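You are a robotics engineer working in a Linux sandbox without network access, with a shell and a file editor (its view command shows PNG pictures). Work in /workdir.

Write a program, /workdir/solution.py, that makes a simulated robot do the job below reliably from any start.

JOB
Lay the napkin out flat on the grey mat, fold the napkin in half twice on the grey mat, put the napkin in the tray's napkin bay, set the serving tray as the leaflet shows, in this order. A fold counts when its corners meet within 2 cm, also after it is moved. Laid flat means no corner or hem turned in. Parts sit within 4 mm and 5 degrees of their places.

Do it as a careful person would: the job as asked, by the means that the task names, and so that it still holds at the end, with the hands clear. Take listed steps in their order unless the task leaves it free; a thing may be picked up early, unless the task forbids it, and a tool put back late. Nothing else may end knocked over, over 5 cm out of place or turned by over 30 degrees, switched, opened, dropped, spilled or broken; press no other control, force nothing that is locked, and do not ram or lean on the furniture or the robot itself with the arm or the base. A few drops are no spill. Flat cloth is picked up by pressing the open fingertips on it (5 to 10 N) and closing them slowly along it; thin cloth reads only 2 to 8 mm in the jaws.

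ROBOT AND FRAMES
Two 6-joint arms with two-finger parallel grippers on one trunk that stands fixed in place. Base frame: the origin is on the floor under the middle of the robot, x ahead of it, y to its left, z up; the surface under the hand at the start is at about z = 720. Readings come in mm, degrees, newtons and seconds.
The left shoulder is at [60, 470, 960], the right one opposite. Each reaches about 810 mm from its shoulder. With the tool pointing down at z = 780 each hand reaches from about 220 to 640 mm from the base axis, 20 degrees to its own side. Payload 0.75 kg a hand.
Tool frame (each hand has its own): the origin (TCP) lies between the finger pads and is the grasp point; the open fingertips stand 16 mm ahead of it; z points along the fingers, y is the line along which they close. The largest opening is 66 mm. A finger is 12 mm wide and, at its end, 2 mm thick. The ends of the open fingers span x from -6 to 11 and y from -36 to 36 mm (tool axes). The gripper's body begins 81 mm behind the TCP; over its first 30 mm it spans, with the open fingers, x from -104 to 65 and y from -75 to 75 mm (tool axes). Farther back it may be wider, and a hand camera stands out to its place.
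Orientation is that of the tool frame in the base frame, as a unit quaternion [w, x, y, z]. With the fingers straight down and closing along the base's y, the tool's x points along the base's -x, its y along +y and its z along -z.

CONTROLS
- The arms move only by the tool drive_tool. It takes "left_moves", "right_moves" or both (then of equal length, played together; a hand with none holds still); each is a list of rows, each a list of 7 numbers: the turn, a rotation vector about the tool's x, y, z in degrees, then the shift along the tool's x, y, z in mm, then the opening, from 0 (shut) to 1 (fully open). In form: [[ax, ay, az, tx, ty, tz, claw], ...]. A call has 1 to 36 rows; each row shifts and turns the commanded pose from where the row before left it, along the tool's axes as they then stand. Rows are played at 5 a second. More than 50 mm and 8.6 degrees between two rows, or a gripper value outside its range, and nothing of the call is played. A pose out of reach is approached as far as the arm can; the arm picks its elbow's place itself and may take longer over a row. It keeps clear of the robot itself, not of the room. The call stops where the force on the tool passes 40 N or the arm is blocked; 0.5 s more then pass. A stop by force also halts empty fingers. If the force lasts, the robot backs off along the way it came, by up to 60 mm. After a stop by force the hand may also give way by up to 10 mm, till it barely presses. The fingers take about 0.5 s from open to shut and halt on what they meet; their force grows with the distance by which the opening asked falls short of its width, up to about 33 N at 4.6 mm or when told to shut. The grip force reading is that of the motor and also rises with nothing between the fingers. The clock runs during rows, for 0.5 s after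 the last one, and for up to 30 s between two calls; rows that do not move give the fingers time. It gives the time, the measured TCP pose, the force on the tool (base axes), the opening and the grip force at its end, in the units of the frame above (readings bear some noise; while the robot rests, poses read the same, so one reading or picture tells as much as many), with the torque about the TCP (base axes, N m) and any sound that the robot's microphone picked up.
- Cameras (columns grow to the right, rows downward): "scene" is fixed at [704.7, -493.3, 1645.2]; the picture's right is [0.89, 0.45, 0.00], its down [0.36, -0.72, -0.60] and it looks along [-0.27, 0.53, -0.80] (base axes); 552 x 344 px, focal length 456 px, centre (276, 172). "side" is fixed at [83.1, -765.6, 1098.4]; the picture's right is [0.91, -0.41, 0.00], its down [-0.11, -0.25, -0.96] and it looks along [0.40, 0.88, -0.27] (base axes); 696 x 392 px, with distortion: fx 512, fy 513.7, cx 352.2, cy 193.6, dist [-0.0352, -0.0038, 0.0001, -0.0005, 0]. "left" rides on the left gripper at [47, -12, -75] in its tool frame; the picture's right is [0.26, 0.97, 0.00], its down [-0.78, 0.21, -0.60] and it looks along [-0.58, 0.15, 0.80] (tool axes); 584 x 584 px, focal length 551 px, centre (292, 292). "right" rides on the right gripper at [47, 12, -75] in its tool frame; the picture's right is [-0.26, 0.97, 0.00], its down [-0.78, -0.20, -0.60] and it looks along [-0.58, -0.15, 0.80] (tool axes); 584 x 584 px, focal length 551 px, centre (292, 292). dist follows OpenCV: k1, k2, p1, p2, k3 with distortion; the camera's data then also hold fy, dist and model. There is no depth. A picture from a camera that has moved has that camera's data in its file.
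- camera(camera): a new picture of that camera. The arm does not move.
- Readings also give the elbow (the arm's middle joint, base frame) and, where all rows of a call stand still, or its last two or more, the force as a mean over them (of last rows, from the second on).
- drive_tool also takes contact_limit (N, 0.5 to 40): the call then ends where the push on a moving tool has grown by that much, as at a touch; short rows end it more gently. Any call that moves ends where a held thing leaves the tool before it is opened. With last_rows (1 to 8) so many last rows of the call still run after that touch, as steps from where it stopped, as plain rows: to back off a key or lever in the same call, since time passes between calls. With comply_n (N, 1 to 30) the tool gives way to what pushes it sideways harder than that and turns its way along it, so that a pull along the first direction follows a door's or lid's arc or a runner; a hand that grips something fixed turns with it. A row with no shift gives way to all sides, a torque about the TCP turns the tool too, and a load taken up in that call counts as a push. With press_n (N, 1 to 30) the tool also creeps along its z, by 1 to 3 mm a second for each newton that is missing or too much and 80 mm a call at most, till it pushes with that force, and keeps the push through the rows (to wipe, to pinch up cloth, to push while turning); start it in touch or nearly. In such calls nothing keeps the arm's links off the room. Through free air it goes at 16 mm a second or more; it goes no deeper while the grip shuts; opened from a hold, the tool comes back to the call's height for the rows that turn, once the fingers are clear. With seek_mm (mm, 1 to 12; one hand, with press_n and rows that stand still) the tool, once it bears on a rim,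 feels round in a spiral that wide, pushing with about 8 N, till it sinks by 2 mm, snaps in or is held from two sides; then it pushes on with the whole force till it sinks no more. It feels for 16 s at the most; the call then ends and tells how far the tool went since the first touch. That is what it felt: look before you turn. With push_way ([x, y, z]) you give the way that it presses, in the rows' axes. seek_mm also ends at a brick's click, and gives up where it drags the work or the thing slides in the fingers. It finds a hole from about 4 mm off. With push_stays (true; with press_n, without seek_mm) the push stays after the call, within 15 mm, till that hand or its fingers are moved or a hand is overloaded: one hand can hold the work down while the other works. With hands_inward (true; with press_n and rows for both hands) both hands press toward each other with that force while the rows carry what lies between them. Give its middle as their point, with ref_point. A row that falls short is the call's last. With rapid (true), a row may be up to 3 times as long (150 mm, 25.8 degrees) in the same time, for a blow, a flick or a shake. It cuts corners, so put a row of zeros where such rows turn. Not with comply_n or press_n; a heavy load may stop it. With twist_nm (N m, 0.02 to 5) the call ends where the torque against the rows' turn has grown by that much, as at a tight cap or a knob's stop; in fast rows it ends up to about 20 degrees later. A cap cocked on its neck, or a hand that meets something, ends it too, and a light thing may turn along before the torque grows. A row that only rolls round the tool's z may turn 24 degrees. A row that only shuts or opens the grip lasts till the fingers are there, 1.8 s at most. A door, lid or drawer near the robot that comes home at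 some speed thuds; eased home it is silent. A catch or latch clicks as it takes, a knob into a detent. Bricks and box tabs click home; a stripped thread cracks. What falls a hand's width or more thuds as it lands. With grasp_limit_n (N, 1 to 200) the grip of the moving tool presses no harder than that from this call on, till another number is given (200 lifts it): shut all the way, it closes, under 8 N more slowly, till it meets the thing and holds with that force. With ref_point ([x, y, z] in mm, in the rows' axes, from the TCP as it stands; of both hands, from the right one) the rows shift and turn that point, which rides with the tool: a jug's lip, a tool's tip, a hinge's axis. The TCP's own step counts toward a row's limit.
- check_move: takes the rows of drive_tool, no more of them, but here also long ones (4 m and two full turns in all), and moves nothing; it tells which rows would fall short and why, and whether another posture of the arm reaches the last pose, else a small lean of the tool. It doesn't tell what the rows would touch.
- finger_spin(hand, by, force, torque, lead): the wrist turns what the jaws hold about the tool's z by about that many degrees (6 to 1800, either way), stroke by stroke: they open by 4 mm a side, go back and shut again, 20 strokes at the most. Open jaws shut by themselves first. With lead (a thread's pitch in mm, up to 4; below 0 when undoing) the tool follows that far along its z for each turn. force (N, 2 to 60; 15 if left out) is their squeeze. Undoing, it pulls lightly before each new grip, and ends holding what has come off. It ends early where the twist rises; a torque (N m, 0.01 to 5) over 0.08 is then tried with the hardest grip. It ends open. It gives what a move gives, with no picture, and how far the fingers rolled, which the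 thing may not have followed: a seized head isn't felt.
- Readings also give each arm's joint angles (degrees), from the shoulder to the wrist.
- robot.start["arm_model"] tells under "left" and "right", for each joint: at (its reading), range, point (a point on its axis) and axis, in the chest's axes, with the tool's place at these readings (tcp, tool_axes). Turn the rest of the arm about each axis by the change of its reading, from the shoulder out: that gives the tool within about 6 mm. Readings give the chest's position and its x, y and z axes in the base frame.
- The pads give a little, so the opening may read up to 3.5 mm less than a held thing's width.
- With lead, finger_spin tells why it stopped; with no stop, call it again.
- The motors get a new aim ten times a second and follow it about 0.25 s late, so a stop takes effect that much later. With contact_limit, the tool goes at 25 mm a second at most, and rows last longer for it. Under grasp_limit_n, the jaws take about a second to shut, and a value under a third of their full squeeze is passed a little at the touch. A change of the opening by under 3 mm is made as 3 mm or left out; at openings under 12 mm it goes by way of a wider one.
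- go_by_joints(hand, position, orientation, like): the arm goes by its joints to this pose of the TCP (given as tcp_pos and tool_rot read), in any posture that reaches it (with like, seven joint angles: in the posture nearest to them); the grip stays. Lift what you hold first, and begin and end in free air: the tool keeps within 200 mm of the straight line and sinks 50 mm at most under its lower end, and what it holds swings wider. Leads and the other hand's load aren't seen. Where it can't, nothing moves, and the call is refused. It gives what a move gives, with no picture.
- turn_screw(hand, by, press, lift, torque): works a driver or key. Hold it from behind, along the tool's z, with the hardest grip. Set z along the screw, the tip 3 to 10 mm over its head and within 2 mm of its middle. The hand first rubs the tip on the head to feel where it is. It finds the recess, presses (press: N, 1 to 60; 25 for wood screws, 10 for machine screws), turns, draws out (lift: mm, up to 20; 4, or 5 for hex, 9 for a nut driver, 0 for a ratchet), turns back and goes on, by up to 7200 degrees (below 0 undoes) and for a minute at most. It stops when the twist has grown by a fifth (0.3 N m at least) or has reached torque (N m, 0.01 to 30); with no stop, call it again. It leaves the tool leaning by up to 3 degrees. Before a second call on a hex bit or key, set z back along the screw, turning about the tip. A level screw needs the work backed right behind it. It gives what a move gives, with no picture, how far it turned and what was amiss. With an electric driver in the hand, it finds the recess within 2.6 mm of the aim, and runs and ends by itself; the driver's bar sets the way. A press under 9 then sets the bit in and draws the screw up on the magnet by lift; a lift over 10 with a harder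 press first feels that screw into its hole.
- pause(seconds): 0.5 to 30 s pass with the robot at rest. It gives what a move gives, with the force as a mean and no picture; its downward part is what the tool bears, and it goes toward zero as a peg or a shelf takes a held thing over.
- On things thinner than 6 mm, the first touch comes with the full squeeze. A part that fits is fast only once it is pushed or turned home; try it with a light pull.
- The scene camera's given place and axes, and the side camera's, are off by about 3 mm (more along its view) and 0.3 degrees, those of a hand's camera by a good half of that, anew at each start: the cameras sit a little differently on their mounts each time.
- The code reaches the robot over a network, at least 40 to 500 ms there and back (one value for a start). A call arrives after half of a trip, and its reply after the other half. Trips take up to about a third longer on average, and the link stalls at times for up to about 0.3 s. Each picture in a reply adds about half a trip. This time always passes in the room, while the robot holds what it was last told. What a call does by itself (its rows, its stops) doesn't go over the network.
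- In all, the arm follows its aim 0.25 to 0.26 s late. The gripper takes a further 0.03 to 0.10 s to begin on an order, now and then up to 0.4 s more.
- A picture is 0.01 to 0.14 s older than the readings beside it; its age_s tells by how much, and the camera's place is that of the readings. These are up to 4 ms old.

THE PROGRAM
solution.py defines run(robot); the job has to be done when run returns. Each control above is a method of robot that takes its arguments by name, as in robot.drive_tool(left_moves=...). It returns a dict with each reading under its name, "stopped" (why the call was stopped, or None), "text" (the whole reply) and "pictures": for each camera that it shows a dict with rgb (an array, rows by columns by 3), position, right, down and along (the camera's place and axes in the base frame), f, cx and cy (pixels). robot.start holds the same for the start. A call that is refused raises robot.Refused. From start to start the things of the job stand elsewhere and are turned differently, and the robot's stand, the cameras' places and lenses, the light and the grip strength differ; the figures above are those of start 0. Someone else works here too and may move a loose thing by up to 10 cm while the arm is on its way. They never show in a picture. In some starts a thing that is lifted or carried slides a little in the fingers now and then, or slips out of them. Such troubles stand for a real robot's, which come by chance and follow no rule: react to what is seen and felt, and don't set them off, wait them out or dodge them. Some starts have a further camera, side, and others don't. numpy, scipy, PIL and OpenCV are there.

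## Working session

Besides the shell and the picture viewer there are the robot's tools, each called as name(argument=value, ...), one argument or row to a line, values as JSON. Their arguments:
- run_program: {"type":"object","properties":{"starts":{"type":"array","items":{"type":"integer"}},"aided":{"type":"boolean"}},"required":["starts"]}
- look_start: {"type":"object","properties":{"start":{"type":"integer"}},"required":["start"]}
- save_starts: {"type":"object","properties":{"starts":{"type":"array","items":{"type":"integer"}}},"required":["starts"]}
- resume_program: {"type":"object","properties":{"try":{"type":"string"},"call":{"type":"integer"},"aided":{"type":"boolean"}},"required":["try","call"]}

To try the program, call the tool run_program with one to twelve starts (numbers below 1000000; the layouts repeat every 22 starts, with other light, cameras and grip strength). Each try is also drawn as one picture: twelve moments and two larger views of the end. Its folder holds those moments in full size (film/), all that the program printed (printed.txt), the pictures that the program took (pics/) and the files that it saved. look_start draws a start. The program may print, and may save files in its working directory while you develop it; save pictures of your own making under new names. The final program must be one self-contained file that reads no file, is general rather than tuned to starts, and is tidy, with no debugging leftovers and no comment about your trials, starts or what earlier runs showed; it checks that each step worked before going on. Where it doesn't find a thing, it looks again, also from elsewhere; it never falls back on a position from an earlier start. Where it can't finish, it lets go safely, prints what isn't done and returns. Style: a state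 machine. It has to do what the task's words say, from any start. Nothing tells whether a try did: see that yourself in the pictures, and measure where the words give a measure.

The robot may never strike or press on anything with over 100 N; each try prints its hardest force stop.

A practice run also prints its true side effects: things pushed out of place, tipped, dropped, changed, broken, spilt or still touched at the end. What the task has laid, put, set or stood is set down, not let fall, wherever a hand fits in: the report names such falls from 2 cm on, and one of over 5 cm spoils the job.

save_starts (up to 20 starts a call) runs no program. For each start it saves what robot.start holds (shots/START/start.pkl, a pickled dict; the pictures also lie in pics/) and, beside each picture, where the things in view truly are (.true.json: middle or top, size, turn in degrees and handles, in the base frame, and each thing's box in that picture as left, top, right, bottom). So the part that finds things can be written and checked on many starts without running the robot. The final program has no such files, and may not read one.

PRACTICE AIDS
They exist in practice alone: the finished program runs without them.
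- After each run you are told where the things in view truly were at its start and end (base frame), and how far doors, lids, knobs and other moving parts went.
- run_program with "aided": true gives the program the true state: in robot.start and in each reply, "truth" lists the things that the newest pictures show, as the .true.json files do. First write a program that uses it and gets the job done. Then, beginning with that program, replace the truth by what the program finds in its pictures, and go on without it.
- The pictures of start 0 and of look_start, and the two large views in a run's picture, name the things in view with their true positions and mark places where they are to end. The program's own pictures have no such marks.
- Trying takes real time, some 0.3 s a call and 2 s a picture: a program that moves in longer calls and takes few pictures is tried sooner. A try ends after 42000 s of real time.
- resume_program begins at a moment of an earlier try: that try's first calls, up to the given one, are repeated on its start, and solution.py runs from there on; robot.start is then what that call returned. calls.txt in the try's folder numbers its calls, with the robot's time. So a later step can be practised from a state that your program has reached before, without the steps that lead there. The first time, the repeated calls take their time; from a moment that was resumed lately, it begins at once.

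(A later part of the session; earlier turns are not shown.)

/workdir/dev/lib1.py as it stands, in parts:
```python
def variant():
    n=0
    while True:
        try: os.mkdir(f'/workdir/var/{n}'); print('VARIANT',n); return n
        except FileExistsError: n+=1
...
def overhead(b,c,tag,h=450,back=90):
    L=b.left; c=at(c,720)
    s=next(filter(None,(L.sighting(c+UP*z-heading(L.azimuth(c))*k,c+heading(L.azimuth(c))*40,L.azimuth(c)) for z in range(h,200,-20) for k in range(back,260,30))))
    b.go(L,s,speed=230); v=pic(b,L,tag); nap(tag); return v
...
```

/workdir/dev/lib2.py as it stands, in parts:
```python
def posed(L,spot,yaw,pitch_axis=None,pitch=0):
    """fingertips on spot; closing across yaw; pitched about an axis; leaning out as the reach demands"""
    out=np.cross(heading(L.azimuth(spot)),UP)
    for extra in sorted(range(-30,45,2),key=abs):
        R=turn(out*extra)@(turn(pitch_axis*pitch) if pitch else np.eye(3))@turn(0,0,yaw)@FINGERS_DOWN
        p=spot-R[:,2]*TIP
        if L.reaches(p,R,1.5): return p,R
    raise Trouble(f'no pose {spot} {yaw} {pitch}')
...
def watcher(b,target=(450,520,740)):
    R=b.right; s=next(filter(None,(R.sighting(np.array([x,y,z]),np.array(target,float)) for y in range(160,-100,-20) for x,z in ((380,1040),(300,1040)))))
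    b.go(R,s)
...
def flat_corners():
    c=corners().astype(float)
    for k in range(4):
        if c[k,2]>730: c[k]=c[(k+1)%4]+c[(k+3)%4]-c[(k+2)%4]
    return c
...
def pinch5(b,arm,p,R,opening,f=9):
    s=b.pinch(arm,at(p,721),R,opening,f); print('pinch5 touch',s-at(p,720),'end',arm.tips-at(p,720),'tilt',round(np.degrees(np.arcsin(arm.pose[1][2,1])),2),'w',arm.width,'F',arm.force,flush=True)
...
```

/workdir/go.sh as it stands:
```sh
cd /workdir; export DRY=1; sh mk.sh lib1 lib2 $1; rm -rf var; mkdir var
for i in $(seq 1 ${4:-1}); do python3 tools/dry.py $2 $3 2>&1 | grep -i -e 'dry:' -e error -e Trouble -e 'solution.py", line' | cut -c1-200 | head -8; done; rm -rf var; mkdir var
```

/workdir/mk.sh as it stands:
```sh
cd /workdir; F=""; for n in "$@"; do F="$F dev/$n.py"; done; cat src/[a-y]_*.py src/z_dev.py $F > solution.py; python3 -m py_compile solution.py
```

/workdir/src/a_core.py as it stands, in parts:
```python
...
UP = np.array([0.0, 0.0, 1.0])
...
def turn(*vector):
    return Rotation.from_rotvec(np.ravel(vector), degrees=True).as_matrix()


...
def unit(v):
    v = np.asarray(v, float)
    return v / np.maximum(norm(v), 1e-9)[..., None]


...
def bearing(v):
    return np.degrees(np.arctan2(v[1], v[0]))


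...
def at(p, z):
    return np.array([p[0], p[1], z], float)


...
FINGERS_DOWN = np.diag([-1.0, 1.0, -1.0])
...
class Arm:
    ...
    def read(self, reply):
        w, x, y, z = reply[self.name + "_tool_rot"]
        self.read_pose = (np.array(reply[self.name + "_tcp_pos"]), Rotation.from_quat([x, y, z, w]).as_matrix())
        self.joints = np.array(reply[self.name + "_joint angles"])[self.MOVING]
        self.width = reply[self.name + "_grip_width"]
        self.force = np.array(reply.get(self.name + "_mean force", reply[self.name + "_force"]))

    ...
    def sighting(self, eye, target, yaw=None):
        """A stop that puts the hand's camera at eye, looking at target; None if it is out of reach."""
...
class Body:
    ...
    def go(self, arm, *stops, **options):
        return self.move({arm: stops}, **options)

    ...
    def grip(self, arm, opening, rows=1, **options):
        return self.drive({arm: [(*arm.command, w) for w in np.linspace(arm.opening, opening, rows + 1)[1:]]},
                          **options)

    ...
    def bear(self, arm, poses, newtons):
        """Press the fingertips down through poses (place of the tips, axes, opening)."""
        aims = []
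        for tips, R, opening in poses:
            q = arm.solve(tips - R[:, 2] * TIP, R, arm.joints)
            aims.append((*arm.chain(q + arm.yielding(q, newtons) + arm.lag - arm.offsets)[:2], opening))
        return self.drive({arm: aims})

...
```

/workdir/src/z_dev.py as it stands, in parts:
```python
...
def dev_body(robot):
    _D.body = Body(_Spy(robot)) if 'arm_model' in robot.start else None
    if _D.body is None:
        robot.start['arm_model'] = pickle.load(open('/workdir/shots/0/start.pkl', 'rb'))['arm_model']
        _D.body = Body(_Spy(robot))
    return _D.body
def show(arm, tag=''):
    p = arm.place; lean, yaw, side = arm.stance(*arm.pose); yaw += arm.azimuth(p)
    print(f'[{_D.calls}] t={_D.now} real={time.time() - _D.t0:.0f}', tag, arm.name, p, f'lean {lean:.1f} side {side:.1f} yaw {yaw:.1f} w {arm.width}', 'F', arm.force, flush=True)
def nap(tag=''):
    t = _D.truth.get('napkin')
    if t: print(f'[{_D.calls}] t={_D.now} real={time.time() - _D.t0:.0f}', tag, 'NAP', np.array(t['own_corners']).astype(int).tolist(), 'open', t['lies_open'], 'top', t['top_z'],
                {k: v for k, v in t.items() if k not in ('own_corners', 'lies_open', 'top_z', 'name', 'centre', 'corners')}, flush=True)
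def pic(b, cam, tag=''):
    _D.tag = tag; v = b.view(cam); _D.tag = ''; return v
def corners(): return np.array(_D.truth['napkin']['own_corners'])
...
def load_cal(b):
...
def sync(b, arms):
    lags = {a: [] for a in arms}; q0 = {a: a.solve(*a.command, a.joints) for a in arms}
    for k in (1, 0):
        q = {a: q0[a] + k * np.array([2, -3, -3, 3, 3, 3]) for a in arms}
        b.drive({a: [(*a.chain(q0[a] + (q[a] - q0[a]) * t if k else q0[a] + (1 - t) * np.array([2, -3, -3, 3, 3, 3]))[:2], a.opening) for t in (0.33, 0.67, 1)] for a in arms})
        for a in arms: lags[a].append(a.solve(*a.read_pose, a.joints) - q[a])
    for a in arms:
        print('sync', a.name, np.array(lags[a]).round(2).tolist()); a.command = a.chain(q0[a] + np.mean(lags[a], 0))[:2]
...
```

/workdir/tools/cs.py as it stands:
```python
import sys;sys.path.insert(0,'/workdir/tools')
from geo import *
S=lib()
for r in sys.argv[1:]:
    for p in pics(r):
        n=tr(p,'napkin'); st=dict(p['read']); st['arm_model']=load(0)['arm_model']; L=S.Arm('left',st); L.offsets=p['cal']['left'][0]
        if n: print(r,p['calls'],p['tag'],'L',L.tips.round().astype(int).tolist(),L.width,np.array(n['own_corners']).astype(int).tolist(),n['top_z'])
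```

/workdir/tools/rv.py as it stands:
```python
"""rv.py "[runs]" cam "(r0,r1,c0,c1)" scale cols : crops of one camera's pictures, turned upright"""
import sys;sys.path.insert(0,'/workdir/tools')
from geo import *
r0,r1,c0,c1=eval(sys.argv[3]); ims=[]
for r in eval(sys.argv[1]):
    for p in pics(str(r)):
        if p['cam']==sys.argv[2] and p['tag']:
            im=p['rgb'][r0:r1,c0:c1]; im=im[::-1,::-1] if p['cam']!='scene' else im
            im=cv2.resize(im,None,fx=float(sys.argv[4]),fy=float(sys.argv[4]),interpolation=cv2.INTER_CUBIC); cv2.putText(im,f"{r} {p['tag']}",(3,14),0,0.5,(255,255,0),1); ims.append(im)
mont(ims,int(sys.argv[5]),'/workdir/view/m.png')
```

resume_program(
  try="080_start10",
  call=134,
  aided=true,
)

```text
start 10: the program ran to its end; ended at 259 s after 20 calls; force stops 0; side effects: table napkin is still touched; picture: runs/093_start10/film.png
truly, at the start (base frame, mm): napkin middle [393.0, 200.0, 747.0], its own corners [[318.0, 310.0, 727.0], [327.0, 138.0, 727.0], [386.0, 191.0, 797.0], [496.0, 282.0, 727.0]], 21% lying open; grey mat top [518.0, 570.0, 720.0], turned -90.0 degrees; tray's napkin bay top [384.0, 209.0, 726.0], turned -98.0 degrees; serving tray middle [423.0, 203.0, 730.0], turned -98.0 degrees; oil cruet middle [350.0, -143.0, 767.0], turned 151.0 degrees; yellow stopper middle [411.0, -47.0, 733.0], turned -2.0 degrees; salt pot middle [269.0, -73.0, 743.0], turned 100.0 degrees; blue lid middle [573.0, -166.0, 732.0], turned -26.0 degrees; oregano pot middle [427.0, -177.0, 743.0], turned 14.0 degrees; green lid middle [478.0, -9.0, 732.0], turned 55.0 degrees; pepper pot middle [255.0, -151.0, 743.0], turned -120.0 degrees; black lid middle [566.0, -64.0, 732.0], turned -8.0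 degrees; brown carton back wall middle [368.0, -665.0, 731.0], turned to 178.0 degrees (shut 90.0, open 0.0); brown carton back top flap middle [454.0, -665.0, 731.0], turned to 0.0 degrees (shut 90.0, open 0.0); brown carton right wall middle [368.0, -700.0, 724.0], turned to 2.0 degrees (shut 90.0, open 0.0); brown carton back bottom flap middle [281.0, -665.0, 731.0], turned to 0.0 degrees (shut 90.0, open 0.0)
truly, at the end (base frame, mm): napkin middle [580.0, 563.0, 724.0], its own corners [[411.0, 489.0, 723.0], [404.0, 486.0, 721.0], [752.0, 493.0, 721.0], [748.0, 473.0, 721.0]], 43% lying open; grey mat top [518.0, 570.0, 720.0], turned -90.0 degrees; tray's napkin bay top [384.0, 209.0, 726.0], turned -98.0 degrees; serving tray middle [423.0, 203.0, 730.0], turned -98.0 degrees; oil cruet middle [350.0, -143.0, 767.0], turned 151.0 degrees; yellow stopper middle [411.0, -47.0, 733.0], turned -2.0 degrees; salt pot middle [269.0, -73.0, 743.0], turned 100.0 degrees; blue lid middle [573.0, -166.0, 732.0], turned -26.0 degrees; oregano pot middle [427.0, -177.0, 743.0], turned 14.0 degrees; green lid middle [478.0, -9.0, 732.0], turned 55.0 degrees; pepper pot middle [255.0, -151.0, 743.0], turned -120.0 degrees; black lid middle [566.0, -64.0, 732.0], turned -8.0 degrees; folded t-shirt middle [421.0, 999.0, 751.0], turned -89.0 degrees
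truly, parts that move: brown carton back wall turns from 90 (shut) to 0 (open) degrees: 178 at the start, 178 to 178 on the way, 178 at the end; brown carton back top flap turns from 90 (shut) to 0 (open) degrees: 0 at the start, 0 to 0 on the way, 0 at the end; brown carton right wall turns from 90 (shut) to 0 (open) degrees: 2 at the start, 2 to 2 on the way, 2 at the end; brown carton back bottom flap turns from 90 (shut) to 0 (open) degrees: 0 at the start, 0 to 0 on the way, 0 at the end
no command log
VARIANT 0
sync left [[-0.18, 0.08, 0.13, 0.11, 0.02, -0.36], [-0.01, -2.42, 0.51, 0.39, -0.49, 0.53]]
55 54.9 u [4. 3. 0. 0.] w [1. 1. 0. 0.] tips [-0.8 -0.1  0.1] [-0.1 -0.3 11.5]
44 43.7 u [ 8.  8. -3. -3.] w [2. 2. 1. 1.] tips [-0.9 -0.1  0.2] [-3.5 -0.8 10.8]
33 32.8 u [13. 12. -7. -7.] w [4. 3. 1. 2.] tips [-0.8 -0.1  0.2] [-3.9 -0.7 11. ]
   STOP drive_tool stopped in row 4 (left hand): the held thing left the tool; the commanded pose is now the measured one
22 21.8 u [ 18.  16. -10.  -9.] w [4. 4. 1. 2.] tips [-0.5 -0.3  0.4] [-2.7 -0.5 10.7]
11 10.6 u [ 24.  16. -10.  -9.] w [4. 4. 1. 2.] tips [-0.4 -0.2  0.2] [-0.6 -0.5 11.6]
0 9.5 u [ 25.  16. -10.  -9.] w [4. 4. 1. 2.] tips [-0.3 -0.2  0.1] [-0.9 -0.5 13.1]
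```

resume_program(
  try="080_start10",
  call=134,
  aided=true,
)

```text
start 10: the program ran to its end; ended at 264 s after 20 calls; force stops 0; side effects: table napkin is still touched; picture: runs/094_start10/film.png
truly, at the start (base frame, mm): napkin middle [393.0, 200.0, 747.0], its own corners [[318.0, 310.0, 727.0], [327.0, 138.0, 727.0], [386.0, 191.0, 797.0], [496.0, 282.0, 727.0]], 21% lying open; grey mat top [518.0, 570.0, 720.0], turned -90.0 degrees; tray's napkin bay top [384.0, 209.0, 726.0], turned -98.0 degrees; serving tray middle [423.0, 203.0, 730.0], turned -98.0 degrees; oil cruet middle [350.0, -143.0, 767.0], turned 151.0 degrees; yellow stopper middle [411.0, -47.0, 733.0], turned -2.0 degrees; salt pot middle [269.0, -73.0, 743.0], turned 100.0 degrees; blue lid middle [573.0, -166.0, 732.0], turned -26.0 degrees; oregano pot middle [427.0, -177.0, 743.0], turned 14.0 degrees; green lid middle [478.0, -9.0, 732.0], turned 55.0 degrees; pepper pot middle [255.0, -151.0, 743.0], turned -120.0 degrees; black lid middle [566.0, -64.0, 732.0], turned -8.0 degrees; brown carton back wall middle [368.0, -665.0, 731.0], turned to 178.0 degrees (shut 90.0, open 0.0); brown carton back top flap middle [454.0, -665.0, 731.0], turned to 0.0 degrees (shut 90.0, open 0.0); brown carton right wall middle [368.0, -700.0, 724.0], turned to 2.0 degrees (shut 90.0, open 0.0); brown carton back bottom flap middle [281.0, -665.0, 731.0], turned to 0.0 degrees (shut 90.0, open 0.0)
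truly, at the end (base frame, mm): napkin middle [581.0, 565.0, 724.0], its own corners [[414.0, 490.0, 723.0], [407.0, 489.0, 721.0], [752.0, 493.0, 721.0], [748.0, 474.0, 721.0]], 43% lying open; grey mat top [518.0, 570.0, 720.0], turned -90.0 degrees; tray's napkin bay top [384.0, 209.0, 726.0], turned -98.0 degrees; serving tray middle [423.0, 203.0, 730.0], turned -98.0 degrees; oil cruet middle [350.0, -143.0, 767.0], turned 151.0 degrees; yellow stopper middle [411.0, -47.0, 733.0], turned -2.0 degrees; salt pot middle [269.0, -73.0, 743.0], turned 100.0 degrees; blue lid middle [573.0, -166.0, 732.0], turned -26.0 degrees; oregano pot middle [427.0, -177.0, 743.0], turned 14.0 degrees; green lid middle [478.0, -9.0, 732.0], turned 55.0 degrees; pepper pot middle [255.0, -151.0, 743.0], turned -120.0 degrees; black lid middle [566.0, -64.0, 732.0], turned -8.0 degrees; folded t-shirt middle [421.0, 999.0, 751.0], turned -89.0 degrees
truly, parts that move: brown carton back wall turns from 90 (shut) to 0 (open) degrees: 178 at the start, 178 to 178 on the way, 178 at the end; brown carton back top flap turns from 90 (shut) to 0 (open) degrees: 0 at the start, 0 to 0 on the way, 0 at the end; brown carton right wall turns from 90 (shut) to 0 (open) degrees: 2 at the start, 2 to 2 on the way, 2 at the end; brown carton back bottom flap turns from 90 (shut) to 0 (open) degrees: 0 at the start, 0 to 0 on the way, 0 at the end
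no command log
VARIANT 1
sync left [[-0.18, 0.08, 0.13, 0.11, 0.02, -0.36], [-0.01, -2.42, 0.51, 0.39, -0.49, 0.53]]
55 54.3 u [6. 6. 1. 2.] w [3. 3. 0. 0.] tips [ 1.1 -0.1  0.3] [-1.1 -0.6 16.1]
44 43.4 u [11. 10. -1.  0.] w [ 4.  4. -0.  0.] tips [1.1 0.1 0.3] [-0.5 -0.1 16.3]
33 32.5 u [16. 15. -5. -4.] w [5. 5. 1. 1.] tips [1.2 0.4 0.3] [ 1.1  0.2 16.4]
   STOP drive_tool stopped in row 4 (left hand): the held thing left the tool; the commanded pose is now the measured one
22 21.0 u [20. 19. -7. -6.] w [6. 6. 1. 2.] tips [1.4 0.3 0.7] [ 1.2  0.2 16.6]
11 12.6 u [24. 19. -7. -6.] w [7. 6. 1. 2.] tips [1.6 0.4 0.3] [-5.2 -0.7 18.4]
0 2.5 u [ 28.  19. -10.  -9.] w [5. 7. 1. 3.] tips [3.  0.4 0.1] [-1.6 -0.5 17.8]
```

resume_program(
  try="080_start10",
  call=134,
  aided=true,
)

```text
start 10: the program ran to its end; ended at 260 s after 20 calls; force stops 0; side effects: table napkin is still touched; picture: runs/095_start10/film.png
truly, at the start (base frame, mm): napkin middle [393.0, 200.0, 747.0], its own corners [[318.0, 310.0, 727.0], [327.0, 138.0, 727.0], [386.0, 191.0, 797.0], [496.0, 282.0, 727.0]], 21% lying open; grey mat top [518.0, 570.0, 720.0], turned -90.0 degrees; tray's napkin bay top [384.0, 209.0, 726.0], turned -98.0 degrees; serving tray middle [423.0, 203.0, 730.0], turned -98.0 degrees; oil cruet middle [350.0, -143.0, 767.0], turned 151.0 degrees; yellow stopper middle [411.0, -47.0, 733.0], turned -2.0 degrees; salt pot middle [269.0, -73.0, 743.0], turned 100.0 degrees; blue lid middle [573.0, -166.0, 732.0], turned -26.0 degrees; oregano pot middle [427.0, -177.0, 743.0], turned 14.0 degrees; green lid middle [478.0, -9.0, 732.0], turned 55.0 degrees; pepper pot middle [255.0, -151.0, 743.0], turned -120.0 degrees; black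 lid middle [566.0, -64.0, 732.0], turned -8.0 degrees; brown carton back wall middle [368.0, -665.0, 731.0], turned to 178.0 degrees (shut 90.0, open 0.0); brown carton back top flap middle [454.0, -665.0, 731.0], turned to 0.0 degrees (shut 90.0, open 0.0); brown carton right wall middle [368.0, -700.0, 724.0], turned to 2.0 degrees (shut 90.0, open 0.0); brown carton back bottom flap middle [281.0, -665.0, 731.0], turned to 0.0 degrees (shut 90.0, open 0.0)
truly, at the end (base frame, mm): napkin middle [576.0, 556.0, 725.0], its own corners [[420.0, 472.0, 723.0], [422.0, 469.0, 721.0], [734.0, 483.0, 721.0], [729.0, 465.0, 721.0]], 40% lying open; grey mat top [518.0, 570.0, 720.0], turned -90.0 degrees; tray's napkin bay top [384.0, 209.0, 726.0], turned -98.0 degrees; serving tray middle [423.0, 203.0, 730.0], turned -98.0 degrees; oil cruet middle [350.0, -143.0, 767.0], turned 151.0 degrees; yellow stopper middle [411.0, -47.0, 733.0], turned -2.0 degrees; salt pot middle [269.0, -73.0, 743.0], turned 100.0 degrees; blue lid middle [573.0, -166.0, 732.0], turned -26.0 degrees; oregano pot middle [427.0, -177.0, 743.0], turned 14.0 degrees; green lid middle [478.0, -9.0, 732.0], turned 55.0 degrees; pepper pot middle [255.0, -151.0, 743.0], turned -120.0 degrees; black lid middle [566.0, -64.0, 732.0], turned -8.0 degrees
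truly, parts that move: brown carton back wall turns from 90 (shut) to 0 (open) degrees: 178 at the start, 178 to 178 on the way, 178 at the end; brown carton back top flap turns from 90 (shut) to 0 (open) degrees: 0 at the start, 0 to 0 on the way, 0 at the end; brown carton right wall turns from 90 (shut) to 0 (open) degrees: 2 at the start, 2 to 2 on the way, 2 at the end; brown carton back bottom flap turns from 90 (shut) to 0 (open) degrees: 0 at the start, 0 to 0 on the way, 0 at the end
no command log
VARIANT 2
sync left [[-0.18, 0.08, 0.13, 0.11, 0.02, -0.36], [-0.01, -2.42, 0.51, 0.39, -0.49, 0.53]]
55 54.9 u [ 4.  4. -1. -1.] w [-1. -1. -0. -1.] tips [-0.3 -0.8  0.5] [-2.7 -0.1 12.6]
44 43.7 u [12. 11. -7. -6.] w [-4. -4. -4. -3.] tips [-0.2 -0.8  0.5] [-3.6 -0.3 12.7]
33 32.2 u [ 18.  17. -13. -12.] w [-5. -5. -6. -5.] tips [-0.1 -0.7  0.4] [-0.7  0.1 13.5]
   STOP drive_tool stopped in row 4 (left hand): the held thing left the tool; the commanded pose is now the measured one
22 21.3 u [ 25.  24. -18. -18.] w [-9. -9. -8. -6.] tips [-0.1 -1.   0.7] [-3.  -0.2 12.7]
11 11.5 u [ 30.  29. -21. -21.] w [-12. -12.  -8.  -7.] tips [ 0.8 -0.7  0.3] [-0.6  0.3 14.3]
0 2.5 u [ 34.  34. -28. -28.] w [-13. -13.  -9.  -6.] tips [ 0.8 -0.6  0.2] [ 0.2  0.1 16.2]
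```

```bash
cd /workdir; python3 tools/rv.py "[93,94,95]" right "(200,340,90,290)" 1.35 6
```

```text
(no output)
```

View /workdir/view/m.png

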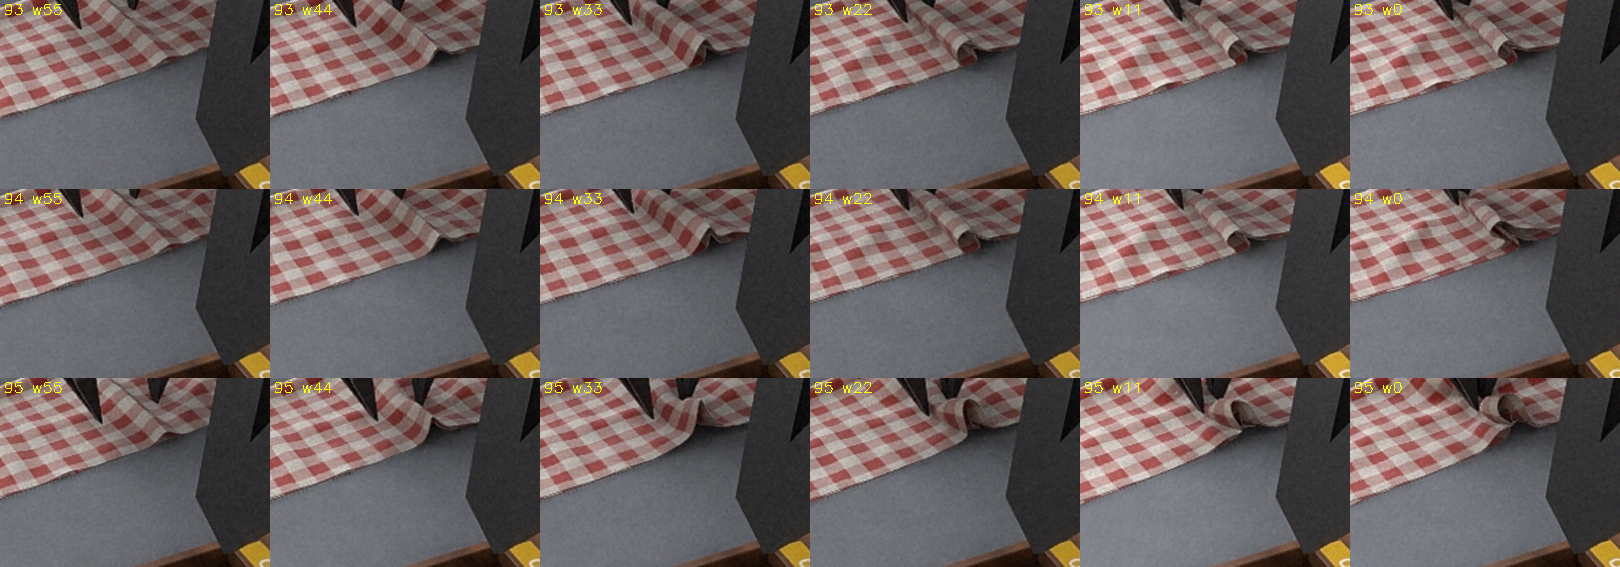

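```bash
cd /workdir; cat > dev/e40.py <<'E'
def run(robot):
    b=dev_body(robot); L,R=b.arms; load_cal(b); v=variant(); yaw=90; A=turn(0,0,yaw)@FINGERS_DOWN
    if L.width>10:
        s=L.tips; b.bear(L,[(s+UP*1,A,L.width),(s+UP*3,A,L.width-3),(s+UP*3,A,8),(s+UP*3,A,0),(s+UP*3,A,0)],-6); show(L,'eased')
    pic(b,'scene'); nap()
    u=np.array([1.,0,0]); w=np.cross(UP,u); p=at(L.tips,721)
    def st(s,z,pt): return (*posed(L,at(p-u*s,720+z),yaw,-w,pt),None)
    W=[[(0,100,0),(-30,215,0),(-90,215,0)],[(-50,170,10),(40,145,20)],[(150,120,25)],[(230,70,25),(290,14,10)]]
    for tag,way in zip('abcd',W):
        b.go(L,*[st(*k) for k in way],speed=90); pic(b,R,tag+'!')
    b.grip(L,24,2); b.go(L,(L.place+UP*20-u*15,None,None),(L.place+UP*90-u*15,None,66),speed=120); pic(b,R,'e!')
    overhead(b,(400,560),'end',h=400,back=30)
E
sh go.sh e40 95 -1 1;  sh go.sh e40 93 -3 1; tail -8 runs/093*/calls.txt
```

```text
147 253.0 s drive_tool
148 253.1 s camera
149 255.4 s drive_tool
150 255.5 s camera
151 257.1 s drive_tool
152 257.2 s camera
153 258.9 s drive_tool
154 259.1 s camera
```

resume_program(
  try="095_start10",
  call=153,
  aided=true,
)

```text
start 10: the program ran to its end; ended at 291 s after 14 calls; force stops 0; side effects: none; picture: runs/096_start10/film.png
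truly, at the start (base frame, mm): napkin middle [393.0, 200.0, 747.0], its own corners [[318.0, 310.0, 727.0], [327.0, 138.0, 727.0], [386.0, 191.0, 797.0], [496.0, 282.0, 727.0]], 21% lying open; grey mat top [518.0, 570.0, 720.0], turned -90.0 degrees; tray's napkin bay top [384.0, 209.0, 726.0], turned -98.0 degrees; serving tray middle [423.0, 203.0, 730.0], turned -98.0 degrees; oil cruet middle [350.0, -143.0, 767.0], turned 151.0 degrees; yellow stopper middle [411.0, -47.0, 733.0], turned -2.0 degrees; salt pot middle [269.0, -73.0, 743.0], turned 100.0 degrees; blue lid middle [573.0, -166.0, 732.0], turned -26.0 degrees; oregano pot middle [427.0, -177.0, 743.0], turned 14.0 degrees; green lid middle [478.0, -9.0, 732.0], turned 55.0 degrees; pepper pot middle [255.0, -151.0, 743.0], turned -120.0 degrees; black lid middle [566.0, -64.0, 732.0], turned -8.0 degrees; brown carton back wall middle [368.0, -665.0, 731.0], turned to 178.0 degrees (shut 90.0, open 0.0); brown carton back top flap middle [454.0, -665.0, 731.0], turned to 0.0 degrees (shut 90.0, open 0.0); brown carton right wall middle [368.0, -700.0, 724.0], turned to 2.0 degrees (shut 90.0, open 0.0); brown carton back bottom flap middle [281.0, -665.0, 731.0], turned to 0.0 degrees (shut 90.0, open 0.0)
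truly, at the end (base frame, mm): napkin middle [345.0, 543.0, 728.0], its own corners [[408.0, 451.0, 721.0], [412.0, 444.0, 724.0], [431.0, 439.0, 721.0], [437.0, 495.0, 723.0]], 24% lying open; grey mat top [518.0, 570.0, 720.0], turned -90.0 degrees; tray's napkin bay top [384.0, 209.0, 726.0], turned -98.0 degrees; serving tray middle [423.0, 203.0, 730.0], turned -98.0 degrees; oil cruet middle [350.0, -143.0, 767.0], turned 151.0 degrees; yellow stopper middle [411.0, -47.0, 733.0], turned -2.0 degrees; salt pot middle [269.0, -73.0, 743.0], turned 100.0 degrees; blue lid middle [573.0, -166.0, 732.0], turned -26.0 degrees; oregano pot middle [427.0, -177.0, 743.0], turned 14.0 degrees; green lid middle [478.0, -9.0, 732.0], turned 55.0 degrees; pepper pot middle [255.0, -151.0, 743.0], turned -120.0 degrees; black lid middle [566.0, -64.0, 732.0], turned -8.0 degrees
truly, parts that move: brown carton back wall turns from 90 (shut) to 0 (open) degrees: 178 at the start, 178 to 178 on the way, 178 at the end; brown carton back top flap turns from 90 (shut) to 0 (open) degrees: 0 at the start, 0 to 0 on the way, 0 at the end; brown carton right wall turns from 90 (shut) to 0 (open) degrees: 2 at the start, 2 to 2 on the way, 2 at the end; brown carton back bottom flap turns from 90 (shut) to 0 (open) degrees: 0 at the start, 0 to 0 on the way, 0 at the end
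no command log
VARIANT 0
[1] t=0 real=2  NAP [[420, 472, 723], [422, 469, 721], [734, 483, 721], [729, 465, 721]] open 0.4 top 756.0 {}
[14] t=290.3 real=172 end NAP [[408, 451, 721], [412, 444, 724], [431, 439, 721], [437, 495, 723]] open 0.24 top 762.0 {}
```

resume_program(
  try="093_start10",
  call=149,
  aided=true,
)

```text
start 10: the program ran to its end; ended at 283 s after 15 calls; force stops 0; side effects: none; picture: runs/097_start10/film.png
truly, at the start (base frame, mm): napkin middle [393.0, 200.0, 747.0], its own corners [[318.0, 310.0, 727.0], [327.0, 138.0, 727.0], [386.0, 191.0, 797.0], [496.0, 282.0, 727.0]], 21% lying open; grey mat top [518.0, 570.0, 720.0], turned -90.0 degrees; tray's napkin bay top [384.0, 209.0, 726.0], turned -98.0 degrees; serving tray middle [423.0, 203.0, 730.0], turned -98.0 degrees; oil cruet middle [350.0, -143.0, 767.0], turned 151.0 degrees; yellow stopper middle [411.0, -47.0, 733.0], turned -2.0 degrees; salt pot middle [269.0, -73.0, 743.0], turned 100.0 degrees; blue lid middle [573.0, -166.0, 732.0], turned -26.0 degrees; oregano pot middle [427.0, -177.0, 743.0], turned 14.0 degrees; green lid middle [478.0, -9.0, 732.0], turned 55.0 degrees; pepper pot middle [255.0, -151.0, 743.0], turned -120.0 degrees; black lid middle [566.0, -64.0, 732.0], turned -8.0 degrees; brown carton back wall middle [368.0, -665.0, 731.0], turned to 178.0 degrees (shut 90.0, open 0.0); brown carton back top flap middle [454.0, -665.0, 731.0], turned to 0.0 degrees (shut 90.0, open 0.0); brown carton right wall middle [368.0, -700.0, 724.0], turned to 2.0 degrees (shut 90.0, open 0.0); brown carton back bottom flap middle [281.0, -665.0, 731.0], turned to 0.0 degrees (shut 90.0, open 0.0)
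truly, at the end (base frame, mm): napkin middle [358.0, 568.0, 726.0], its own corners [[433.0, 482.0, 721.0], [458.0, 493.0, 721.0], [458.0, 486.0, 721.0], [458.0, 482.0, 722.0]], 24% lying open; grey mat top [518.0, 570.0, 720.0], turned -90.0 degrees; tray's napkin bay top [384.0, 209.0, 726.0], turned -98.0 degrees; serving tray middle [423.0, 203.0, 730.0], turned -98.0 degrees; oil cruet middle [350.0, -143.0, 767.0], turned 151.0 degrees; yellow stopper middle [411.0, -47.0, 733.0], turned -2.0 degrees; salt pot middle [269.0, -73.0, 743.0], turned 100.0 degrees; blue lid middle [573.0, -166.0, 732.0], turned -26.0 degrees; oregano pot middle [427.0, -177.0, 743.0], turned 14.0 degrees; green lid middle [478.0, -9.0, 732.0], turned 55.0 degrees; pepper pot middle [255.0, -151.0, 743.0], turned -120.0 degrees; black lid middle [566.0, -64.0, 732.0], turned -8.0 degrees
truly, parts that move: brown carton back wall turns from 90 (shut) to 0 (open) degrees: 178 at the start, 178 to 178 on the way, 178 at the end; brown carton back top flap turns from 90 (shut) to 0 (open) degrees: 0 at the start, 0 to 0 on the way, 0 at the end; brown carton right wall turns from 90 (shut) to 0 (open) degrees: 2 at the start, 2 to 2 on the way, 2 at the end; brown carton back bottom flap turns from 90 (shut) to 0 (open) degrees: 0 at the start, 0 to 0 on the way, 0 at the end
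no command log
VARIANT 1
[1] t=262.1 real=30 eased left [573.8 575.3 739.5] lean 0.1 side 0.3 yaw 89.9 w 2.8 F [ 0.1  0.  -0.1]
[2] t=262.1 real=31  NAP [[411, 486, 724], [404, 486, 721], [750, 493, 721], [745, 473, 721]] open 0.43 top 753.0 {}
[15] t=282.4 real=95 end NAP [[433, 482, 721], [458, 493, 721], [458, 486, 721], [458, 482, 722]] open 0.24 top 749.0 {}
```

```bash
cd /workdir; python3 tools/cs.py 96 97 | grep -v -e ' e! '; python3 tools/rv.py "[96,97]" right "(170,500,60,470)" 0.8 5
```

```text
96 1  L [574, 537, 721] 2.5 [[420, 472, 723], [422, 469, 721], [734, 483, 721], [729, 465, 721]] 756.0
96 3 a! L [659, 536, 914] 2.5 [[650, 481, 754], [666, 474, 761], [681, 471, 743], [696, 519, 761]] 932.0
96 5 b! L [528, 534, 843] 2.5 [[590, 471, 721], [594, 464, 722], [615, 456, 721], [631, 510, 723]] 860.0
96 7 c! L [419, 535, 826] 2.5 [[497, 468, 721], [500, 460, 723], [521, 452, 722], [536, 506, 722]] 843.0
96 9 d! L [276, 535, 730] 2.5 [[408, 452, 721], [412, 444, 724], [431, 439, 722], [436, 494, 723]] 759.0
96 14 end L [372, 550, 1008] 66.1 [[408, 451, 721], [412, 444, 724], [431, 439, 721], [437, 495, 723]] 762.0
97 2  L [574, 575, 723] 2.8 [[411, 486, 724], [404, 486, 721], [750, 493, 721], [745, 473, 721]] 753.0
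97 4 a! L [662, 576, 936] 2.8 [[677, 502, 765], [692, 514, 750], [695, 511, 751], [700, 505, 751]] 954.0
97 6 b! L [533, 573, 858] 2.8 [[607, 485, 721], [636, 498, 720], [638, 491, 721], [637, 483, 722]] 878.0
97 8 c! L [425, 574, 839] 2.8 [[523, 487, 721], [550, 501, 721], [552, 493, 721], [551, 486, 721]] 861.0
97 10 d! L [286, 574, 736] 2.8 [[434, 482, 721], [458, 493, 721], [458, 487, 721], [459, 482, 722]] 761.0
97 15 end L [372, 550, 1017] 66.1 [[433, 482, 721], [458, 493, 721], [458, 486, 721], [458, 482, 722]] 749.0
```

View /workdir/view/m.png

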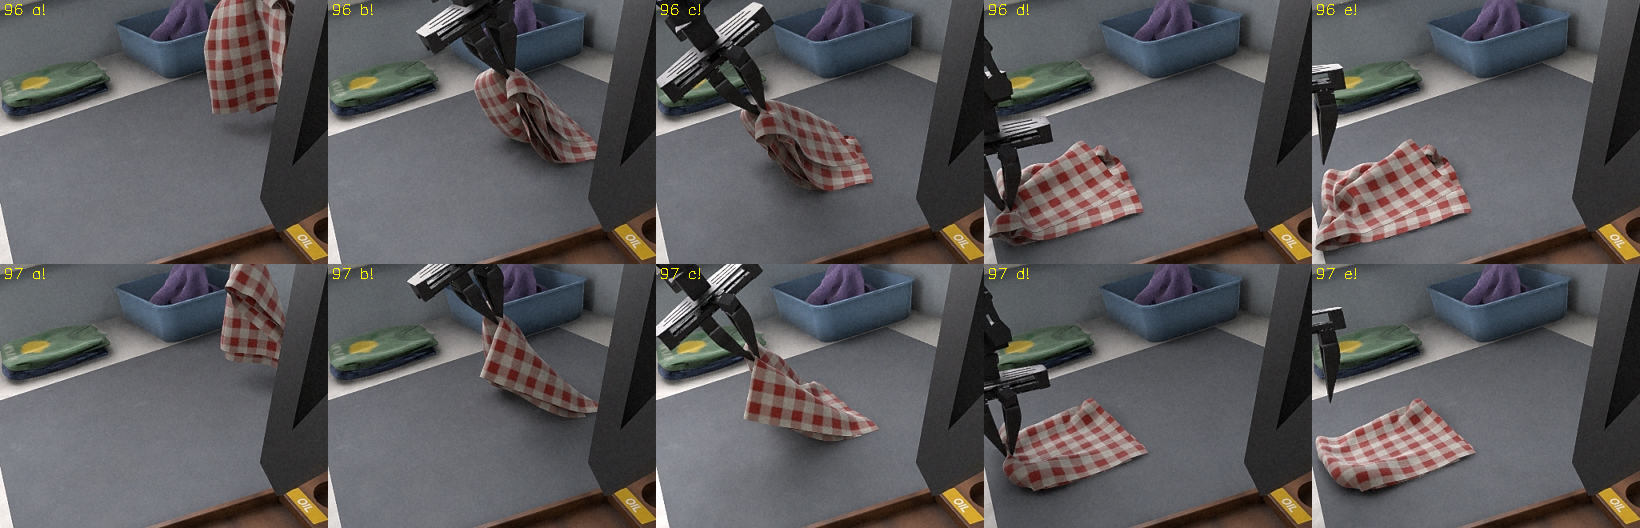

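```bash
cd /workdir; python3 tools/cs.py 36 | tail -2; cat > dev/e41.py <<'E'
def run(robot):
    b=dev_body(robot); L,R=b.arms; load_cal(b); sync(b,b.arms); pic(b,'scene'); nap(); c=corners().astype(float)
    m=c.mean(0); e=unit(at(c[1]-c[0]+c[2]-c[3],0)); print(m,bearing(e))
    watcher(b,(480,560,740)); pic(b,R,'s!'); overhead(b,(470,560),'flat',h=520,back=30)
E
sh mk.sh lib1 lib2 e41
```

```text
36 15 slid L [289, 518, 1131] 66.1 [[656, 397, 721], [292, 388, 739], [265, 745, 721], [637, 771, 721]] 739.0
36 16  L [289, 518, 1131] 66.1 [[656, 397, 721], [292, 388, 739], [265, 745, 721], [637, 771, 721]] 739.0
```

resume_program(
  try="036_start10",
  call=71,
  aided=true,
)

```text
start 10: the program ran to its end; ended at 139 s after 7 calls; force stops 0; side effects: none; picture: runs/098_start10/film.png
truly, at the start (base frame, mm): napkin middle [393.0, 200.0, 747.0], its own corners [[318.0, 310.0, 727.0], [327.0, 138.0, 727.0], [386.0, 191.0, 797.0], [496.0, 282.0, 727.0]], 21% lying open; grey mat top [518.0, 570.0, 720.0], turned -90.0 degrees; tray's napkin bay top [384.0, 209.0, 726.0], turned -98.0 degrees; serving tray middle [423.0, 203.0, 730.0], turned -98.0 degrees; oil cruet middle [350.0, -143.0, 767.0], turned 151.0 degrees; yellow stopper middle [411.0, -47.0, 733.0], turned -2.0 degrees; salt pot middle [269.0, -73.0, 743.0], turned 100.0 degrees; blue lid middle [573.0, -166.0, 732.0], turned -26.0 degrees; oregano pot middle [427.0, -177.0, 743.0], turned 14.0 degrees; green lid middle [478.0, -9.0, 732.0], turned 55.0 degrees; pepper pot middle [255.0, -151.0, 743.0], turned -120.0 degrees; black lid middle [566.0, -64.0, 732.0], turned -8.0 degrees; brown carton back wall middle [368.0, -665.0, 731.0], turned to 178.0 degrees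 (shut 90.0, open 0.0); brown carton back top flap middle [454.0, -665.0, 731.0], turned to 0.0 degrees (shut 90.0, open 0.0); brown carton right wall middle [368.0, -700.0, 724.0], turned to 2.0 degrees (shut 90.0, open 0.0); brown carton back bottom flap middle [281.0, -665.0, 731.0], turned to 0.0 degrees (shut 90.0, open 0.0)
truly, at the end (base frame, mm): napkin middle [462.0, 574.0, 721.0], its own corners [[656.0, 397.0, 721.0], [292.0, 388.0, 739.0], [265.0, 745.0, 721.0], [637.0, 771.0, 721.0]], 98% lying open; grey mat top [518.0, 570.0, 720.0], turned -90.0 degrees; tray's napkin bay top [384.0, 209.0, 726.0], turned -98.0 degrees; serving tray middle [423.0, 203.0, 730.0], turned -98.0 degrees; oil cruet middle [350.0, -143.0, 767.0], turned 151.0 degrees; yellow stopper middle [411.0, -47.0, 733.0], turned -2.0 degrees; salt pot middle [269.0, -73.0, 743.0], turned 100.0 degrees; blue lid middle [573.0, -166.0, 732.0], turned -26.0 degrees; oregano pot middle [427.0, -177.0, 743.0], turned 14.0 degrees; green lid middle [478.0, -9.0, 732.0], turned 55.0 degrees; pepper pot middle [255.0, -151.0, 743.0], turned -120.0 degrees; black lid middle [566.0, -64.0, 732.0], turned -8.0 degrees
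truly, parts that move: brown carton back wall turns from 90 (shut) to 0 (open) degrees: 178 at the start, 178 to 178 on the way, 178 at the end; brown carton back top flap turns from 90 (shut) to 0 (open) degrees: 0 at the start, 0 to 0 on the way, 0 at the end; brown carton right wall turns from 90 (shut) to 0 (open) degrees: 2 at the start, 2 to 2 on the way, 2 at the end; brown carton back bottom flap turns from 90 (shut) to 0 (open) degrees: 0 at the start, 0 to 0 on the way, 0 at the end; brown carton left bottom flap turns from 90 (shut) to 0 (open) degrees: 0 at the start, 0 to 0 on the way, 0 at the end; brown carton left wall turns from 90 (shut) to 0 (open) degrees: 2 at the start, 2 to 2 on the way, 2 at the end
no command log
sync left [[-0.04, -0.04, 0.2, -0.05, -0.02, 0.05], [0.3, -1.26, -0.69, 0.11, 0.26, 0.42]]
sync right [[0.08, 0.12, 0.62, -0.4, 0.07, 0.32], [0.18, -0.77, -0.11, 0.12, 0.35, 0.26]]
[3] t=134.2 real=2  NAP [[656, 397, 721], [292, 388, 739], [265, 745, 721], [637, 771, 721]] open 0.98 top 739.0 {}
[462.5 575.2 725.5] -177.27738765559562
[7] t=138.5 real=6 flat NAP [[656, 397, 721], [292, 388, 739], [265, 745, 721], [637, 771, 721]] open 0.98 top 739.0 {}
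```

```bash
cd /workdir; python3 tools/tag.py "[98]" "['s!','flat']" 500 "(200,840,260,900)" 2; tail -3 runs/098*/calls.txt
```

```text
76 137.7 s camera
77 138.5 s drive_tool
78 138.6 s camera
```

View /workdir/view/m.png

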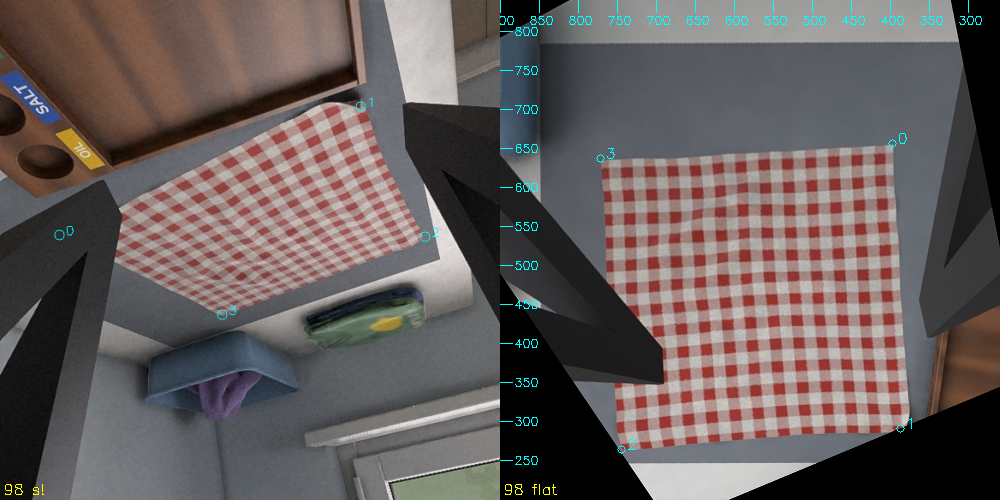

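```bash
cd /workdir; cat > dev/e42.py <<'E'
def run(robot):
    b=dev_body(robot); L,R=b.arms; load_cal(b); v=variant(); pic(b,'scene'); c=flat_corners()
    p=at(c.mean(0),721); f=unit(at(c[2]+c[3]-c[0]-c[1],0)); yaw=bearing(f)-90; A=turn(0,0,yaw)@FINGERS_DOWN; ax=np.cross(UP,f)
    s=R.sighting(np.array([330,120,1080.]),np.array([430,600,790.])); b.go(R,s)
    pinch5(b,L,p,A,66,5); pic(b,R,'p!')
    def st(s,z,pt): return (*posed(L,at(p+f*s,720+z),yaw,ax,pt),None)
    W=[[[(0,50,0),(10,100,5)],[(130,100,20)],[(210,100,25)],[(260,60,25),(300,14,10)]],
       [[(0,100,0),(-50,195,0)],[(40,160,20)],[(150,125,25)],[(220,70,25),(275,14,10)]]][v]
    for tag,way in zip('abcd',W):
        b.go(L,*[st(*k) for k in way],speed=90); pic(b,R,tag+'!')
    b.grip(L,24,2); b.go(L,(L.place+UP*20+f*15,None,None),(L.place+UP*120,None,66),speed=120); pic(b,R,'e!')
    overhead(b,(460,680),'end',h=460,back=30)
E
sh go.sh e42 98 -1 2
```

```text
  File "/workdir/solution.py", line 957, in run
  File "/workdir/solution.py", line 411, in go
  File "/workdir/solution.py", line 404, in move
  File "/workdir/solution.py", line 389, in route
TypeError: cannot unpack non-iterable NoneType object
  File "/workdir/solution.py", line 957, in run
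  File "/workdir/solution.py", line 411, in go
  File "/workdir/solution.py", line 404, in move
  File "/workdir/solution.py", line 389, in route
TypeError: cannot unpack non-iterable NoneType object
```

```bash
cd /workdir; python3 - <<'E'
s=open('dev/e42.py').read()
s=s.replace("    s=R.sighting(np.array([330,120,1080.]),np.array([430,600,790.])); b.go(R,s)\n","    watcher(b,(430,620,800))\n")
open('dev/e42.py','w').write(s)
E
sh go.sh e42 98 -1 2
```

```text
(no output)
```

resume_program(
  try="098_start10",
  call=77,
  aided=true,
)

```text
start 10: the program ran to its end; ended at 168 s after 21 calls; force stops 0; side effects: none; picture: runs/099_start10/film.png
truly, at the start (base frame, mm): napkin middle [393.0, 200.0, 747.0], its own corners [[318.0, 310.0, 727.0], [327.0, 138.0, 727.0], [386.0, 191.0, 797.0], [496.0, 282.0, 727.0]], 21% lying open; grey mat top [518.0, 570.0, 720.0], turned -90.0 degrees; tray's napkin bay top [384.0, 209.0, 726.0], turned -98.0 degrees; serving tray middle [423.0, 203.0, 730.0], turned -98.0 degrees; oil cruet middle [350.0, -143.0, 767.0], turned 151.0 degrees; yellow stopper middle [411.0, -47.0, 733.0], turned -2.0 degrees; salt pot middle [269.0, -73.0, 743.0], turned 100.0 degrees; blue lid middle [573.0, -166.0, 732.0], turned -26.0 degrees; oregano pot middle [427.0, -177.0, 743.0], turned 14.0 degrees; green lid middle [478.0, -9.0, 732.0], turned 55.0 degrees; pepper pot middle [255.0, -151.0, 743.0], turned -120.0 degrees; black lid middle [566.0, -64.0, 732.0], turned -8.0 degrees; brown carton back wall middle [368.0, -665.0, 731.0], turned to 178.0 degrees (shut 90.0, open 0.0); brown carton back top flap middle [454.0, -665.0, 731.0], turned to 0.0 degrees (shut 90.0, open 0.0); brown carton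 right wall middle [368.0, -700.0, 724.0], turned to 2.0 degrees (shut 90.0, open 0.0); brown carton back bottom flap middle [281.0, -665.0, 731.0], turned to 0.0 degrees (shut 90.0, open 0.0)
truly, at the end (base frame, mm): napkin middle [459.0, 778.0, 731.0], its own corners [[595.0, 669.0, 721.0], [344.0, 665.0, 739.0], [280.0, 776.0, 721.0], [613.0, 734.0, 721.0]], 36% lying open; grey mat top [518.0, 570.0, 720.0], turned -90.0 degrees; tray's napkin bay top [384.0, 209.0, 726.0], turned -98.0 degrees; serving tray middle [423.0, 203.0, 730.0], turned -98.0 degrees; oil cruet middle [350.0, -143.0, 767.0], turned 151.0 degrees; yellow stopper middle [411.0, -47.0, 733.0], turned -2.0 degrees; salt pot middle [269.0, -73.0, 743.0], turned 100.0 degrees; blue lid middle [573.0, -166.0, 732.0], turned -26.0 degrees; oregano pot middle [427.0, -177.0, 743.0], turned 14.0 degrees; green lid middle [478.0, -9.0, 732.0], turned 55.0 degrees; pepper pot middle [255.0, -151.0, 743.0], turned -120.0 degrees; black lid middle [566.0, -64.0, 732.0], turned -8.0 degrees
truly, parts that move: brown carton back wall turns from 90 (shut) to 0 (open) degrees: 178 at the start, 178 to 178 on the way, 178 at the end; brown carton back top flap turns from 90 (shut) to 0 (open) degrees: 0 at the start, 0 to 0 on the way, 0 at the end; brown carton right wall turns from 90 (shut) to 0 (open) degrees: 2 at the start, 2 to 2 on the way, 2 at the end; brown carton back bottom flap turns from 90 (shut) to 0 (open) degrees: 0 at the start, 0 to 0 on the way, 0 at the end; brown carton left bottom flap turns from 90 (shut) to 0 (open) degrees: 0 at the start, 0 to 0 on the way, 0 at the end; brown carton left wall turns from 90 (shut) to 0 (open) degrees: 2 at the start, 2 to 2 on the way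, 2 at the end
no command log
VARIANT 0
pinch5 touch [0.  0.  1.3] end [3.6 0.3 1.1] tilt 0.12 w 8.4 F [-1.9 -1.5  8.6]
[21] t=167.6 real=56 end NAP [[595, 669, 721], [344, 665, 739], [280, 776, 721], [613, 734, 721]] open 0.36 top 757.0 {}
```

resume_program(
  try="098_start10",
  call=77,
  aided=true,
)

```text
start 10: the program ran to its end; ended at 177 s after 21 calls; force stops 0; side effects: none; picture: runs/100_start10/film.png
truly, at the start (base frame, mm): napkin middle [393.0, 200.0, 747.0], its own corners [[318.0, 310.0, 727.0], [327.0, 138.0, 727.0], [386.0, 191.0, 797.0], [496.0, 282.0, 727.0]], 21% lying open; grey mat top [518.0, 570.0, 720.0], turned -90.0 degrees; tray's napkin bay top [384.0, 209.0, 726.0], turned -98.0 degrees; serving tray middle [423.0, 203.0, 730.0], turned -98.0 degrees; oil cruet middle [350.0, -143.0, 767.0], turned 151.0 degrees; yellow stopper middle [411.0, -47.0, 733.0], turned -2.0 degrees; salt pot middle [269.0, -73.0, 743.0], turned 100.0 degrees; blue lid middle [573.0, -166.0, 732.0], turned -26.0 degrees; oregano pot middle [427.0, -177.0, 743.0], turned 14.0 degrees; green lid middle [478.0, -9.0, 732.0], turned 55.0 degrees; pepper pot middle [255.0, -151.0, 743.0], turned -120.0 degrees; black lid middle [566.0, -64.0, 732.0], turned -8.0 degrees; brown carton back wall middle [368.0, -665.0, 731.0], turned to 178.0 degrees (shut 90.0, open 0.0); brown carton back top flap middle [454.0, -665.0, 731.0], turned to 0.0 degrees (shut 90.0, open 0.0); brown carton right wall middle [368.0, -700.0, 724.0], turned to 2.0 degrees (shut 90.0, open 0.0); brown carton back bottom flap middle [281.0, -665.0, 731.0], turned to 0.0 degrees (shut 90.0, open 0.0)
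truly, at the end (base frame, mm): napkin middle [460.0, 735.0, 732.0], its own corners [[578.0, 639.0, 721.0], [346.0, 648.0, 737.0], [376.0, 652.0, 721.0], [531.0, 695.0, 721.0]], 26% lying open; grey mat top [518.0, 570.0, 720.0], turned -90.0 degrees; tray's napkin bay top [384.0, 209.0, 726.0], turned -98.0 degrees; serving tray middle [423.0, 203.0, 730.0], turned -98.0 degrees; oil cruet middle [350.0, -143.0, 767.0], turned 151.0 degrees; yellow stopper middle [411.0, -47.0, 733.0], turned -2.0 degrees; salt pot middle [269.0, -73.0, 743.0], turned 100.0 degrees; blue lid middle [573.0, -166.0, 732.0], turned -26.0 degrees; oregano pot middle [427.0, -177.0, 743.0], turned 14.0 degrees; green lid middle [478.0, -9.0, 732.0], turned 55.0 degrees; pepper pot middle [255.0, -151.0, 743.0], turned -120.0 degrees; black lid middle [566.0, -64.0, 732.0], turned -8.0 degrees
truly, parts that move: brown carton back wall turns from 90 (shut) to 0 (open) degrees: 178 at the start, 178 to 178 on the way, 178 at the end; brown carton back top flap turns from 90 (shut) to 0 (open) degrees: 0 at the start, 0 to 0 on the way, 0 at the end; brown carton right wall turns from 90 (shut) to 0 (open) degrees: 2 at the start, 2 to 2 on the way, 2 at the end; brown carton back bottom flap turns from 90 (shut) to 0 (open) degrees: 0 at the start, 0 to 0 on the way, 0 at the end
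no command log
VARIANT 1
pinch5 touch [0.  0.  1.3] end [ 4.2 -0.   1.1] tilt 0.12 w 7.3 F [-2.2 -1.5  8.6]
[21] t=177.1 real=80 end NAP [[578, 639, 721], [346, 648, 737], [376, 652, 721], [531, 695, 721]] open 0.26 top 755.0 {}
```

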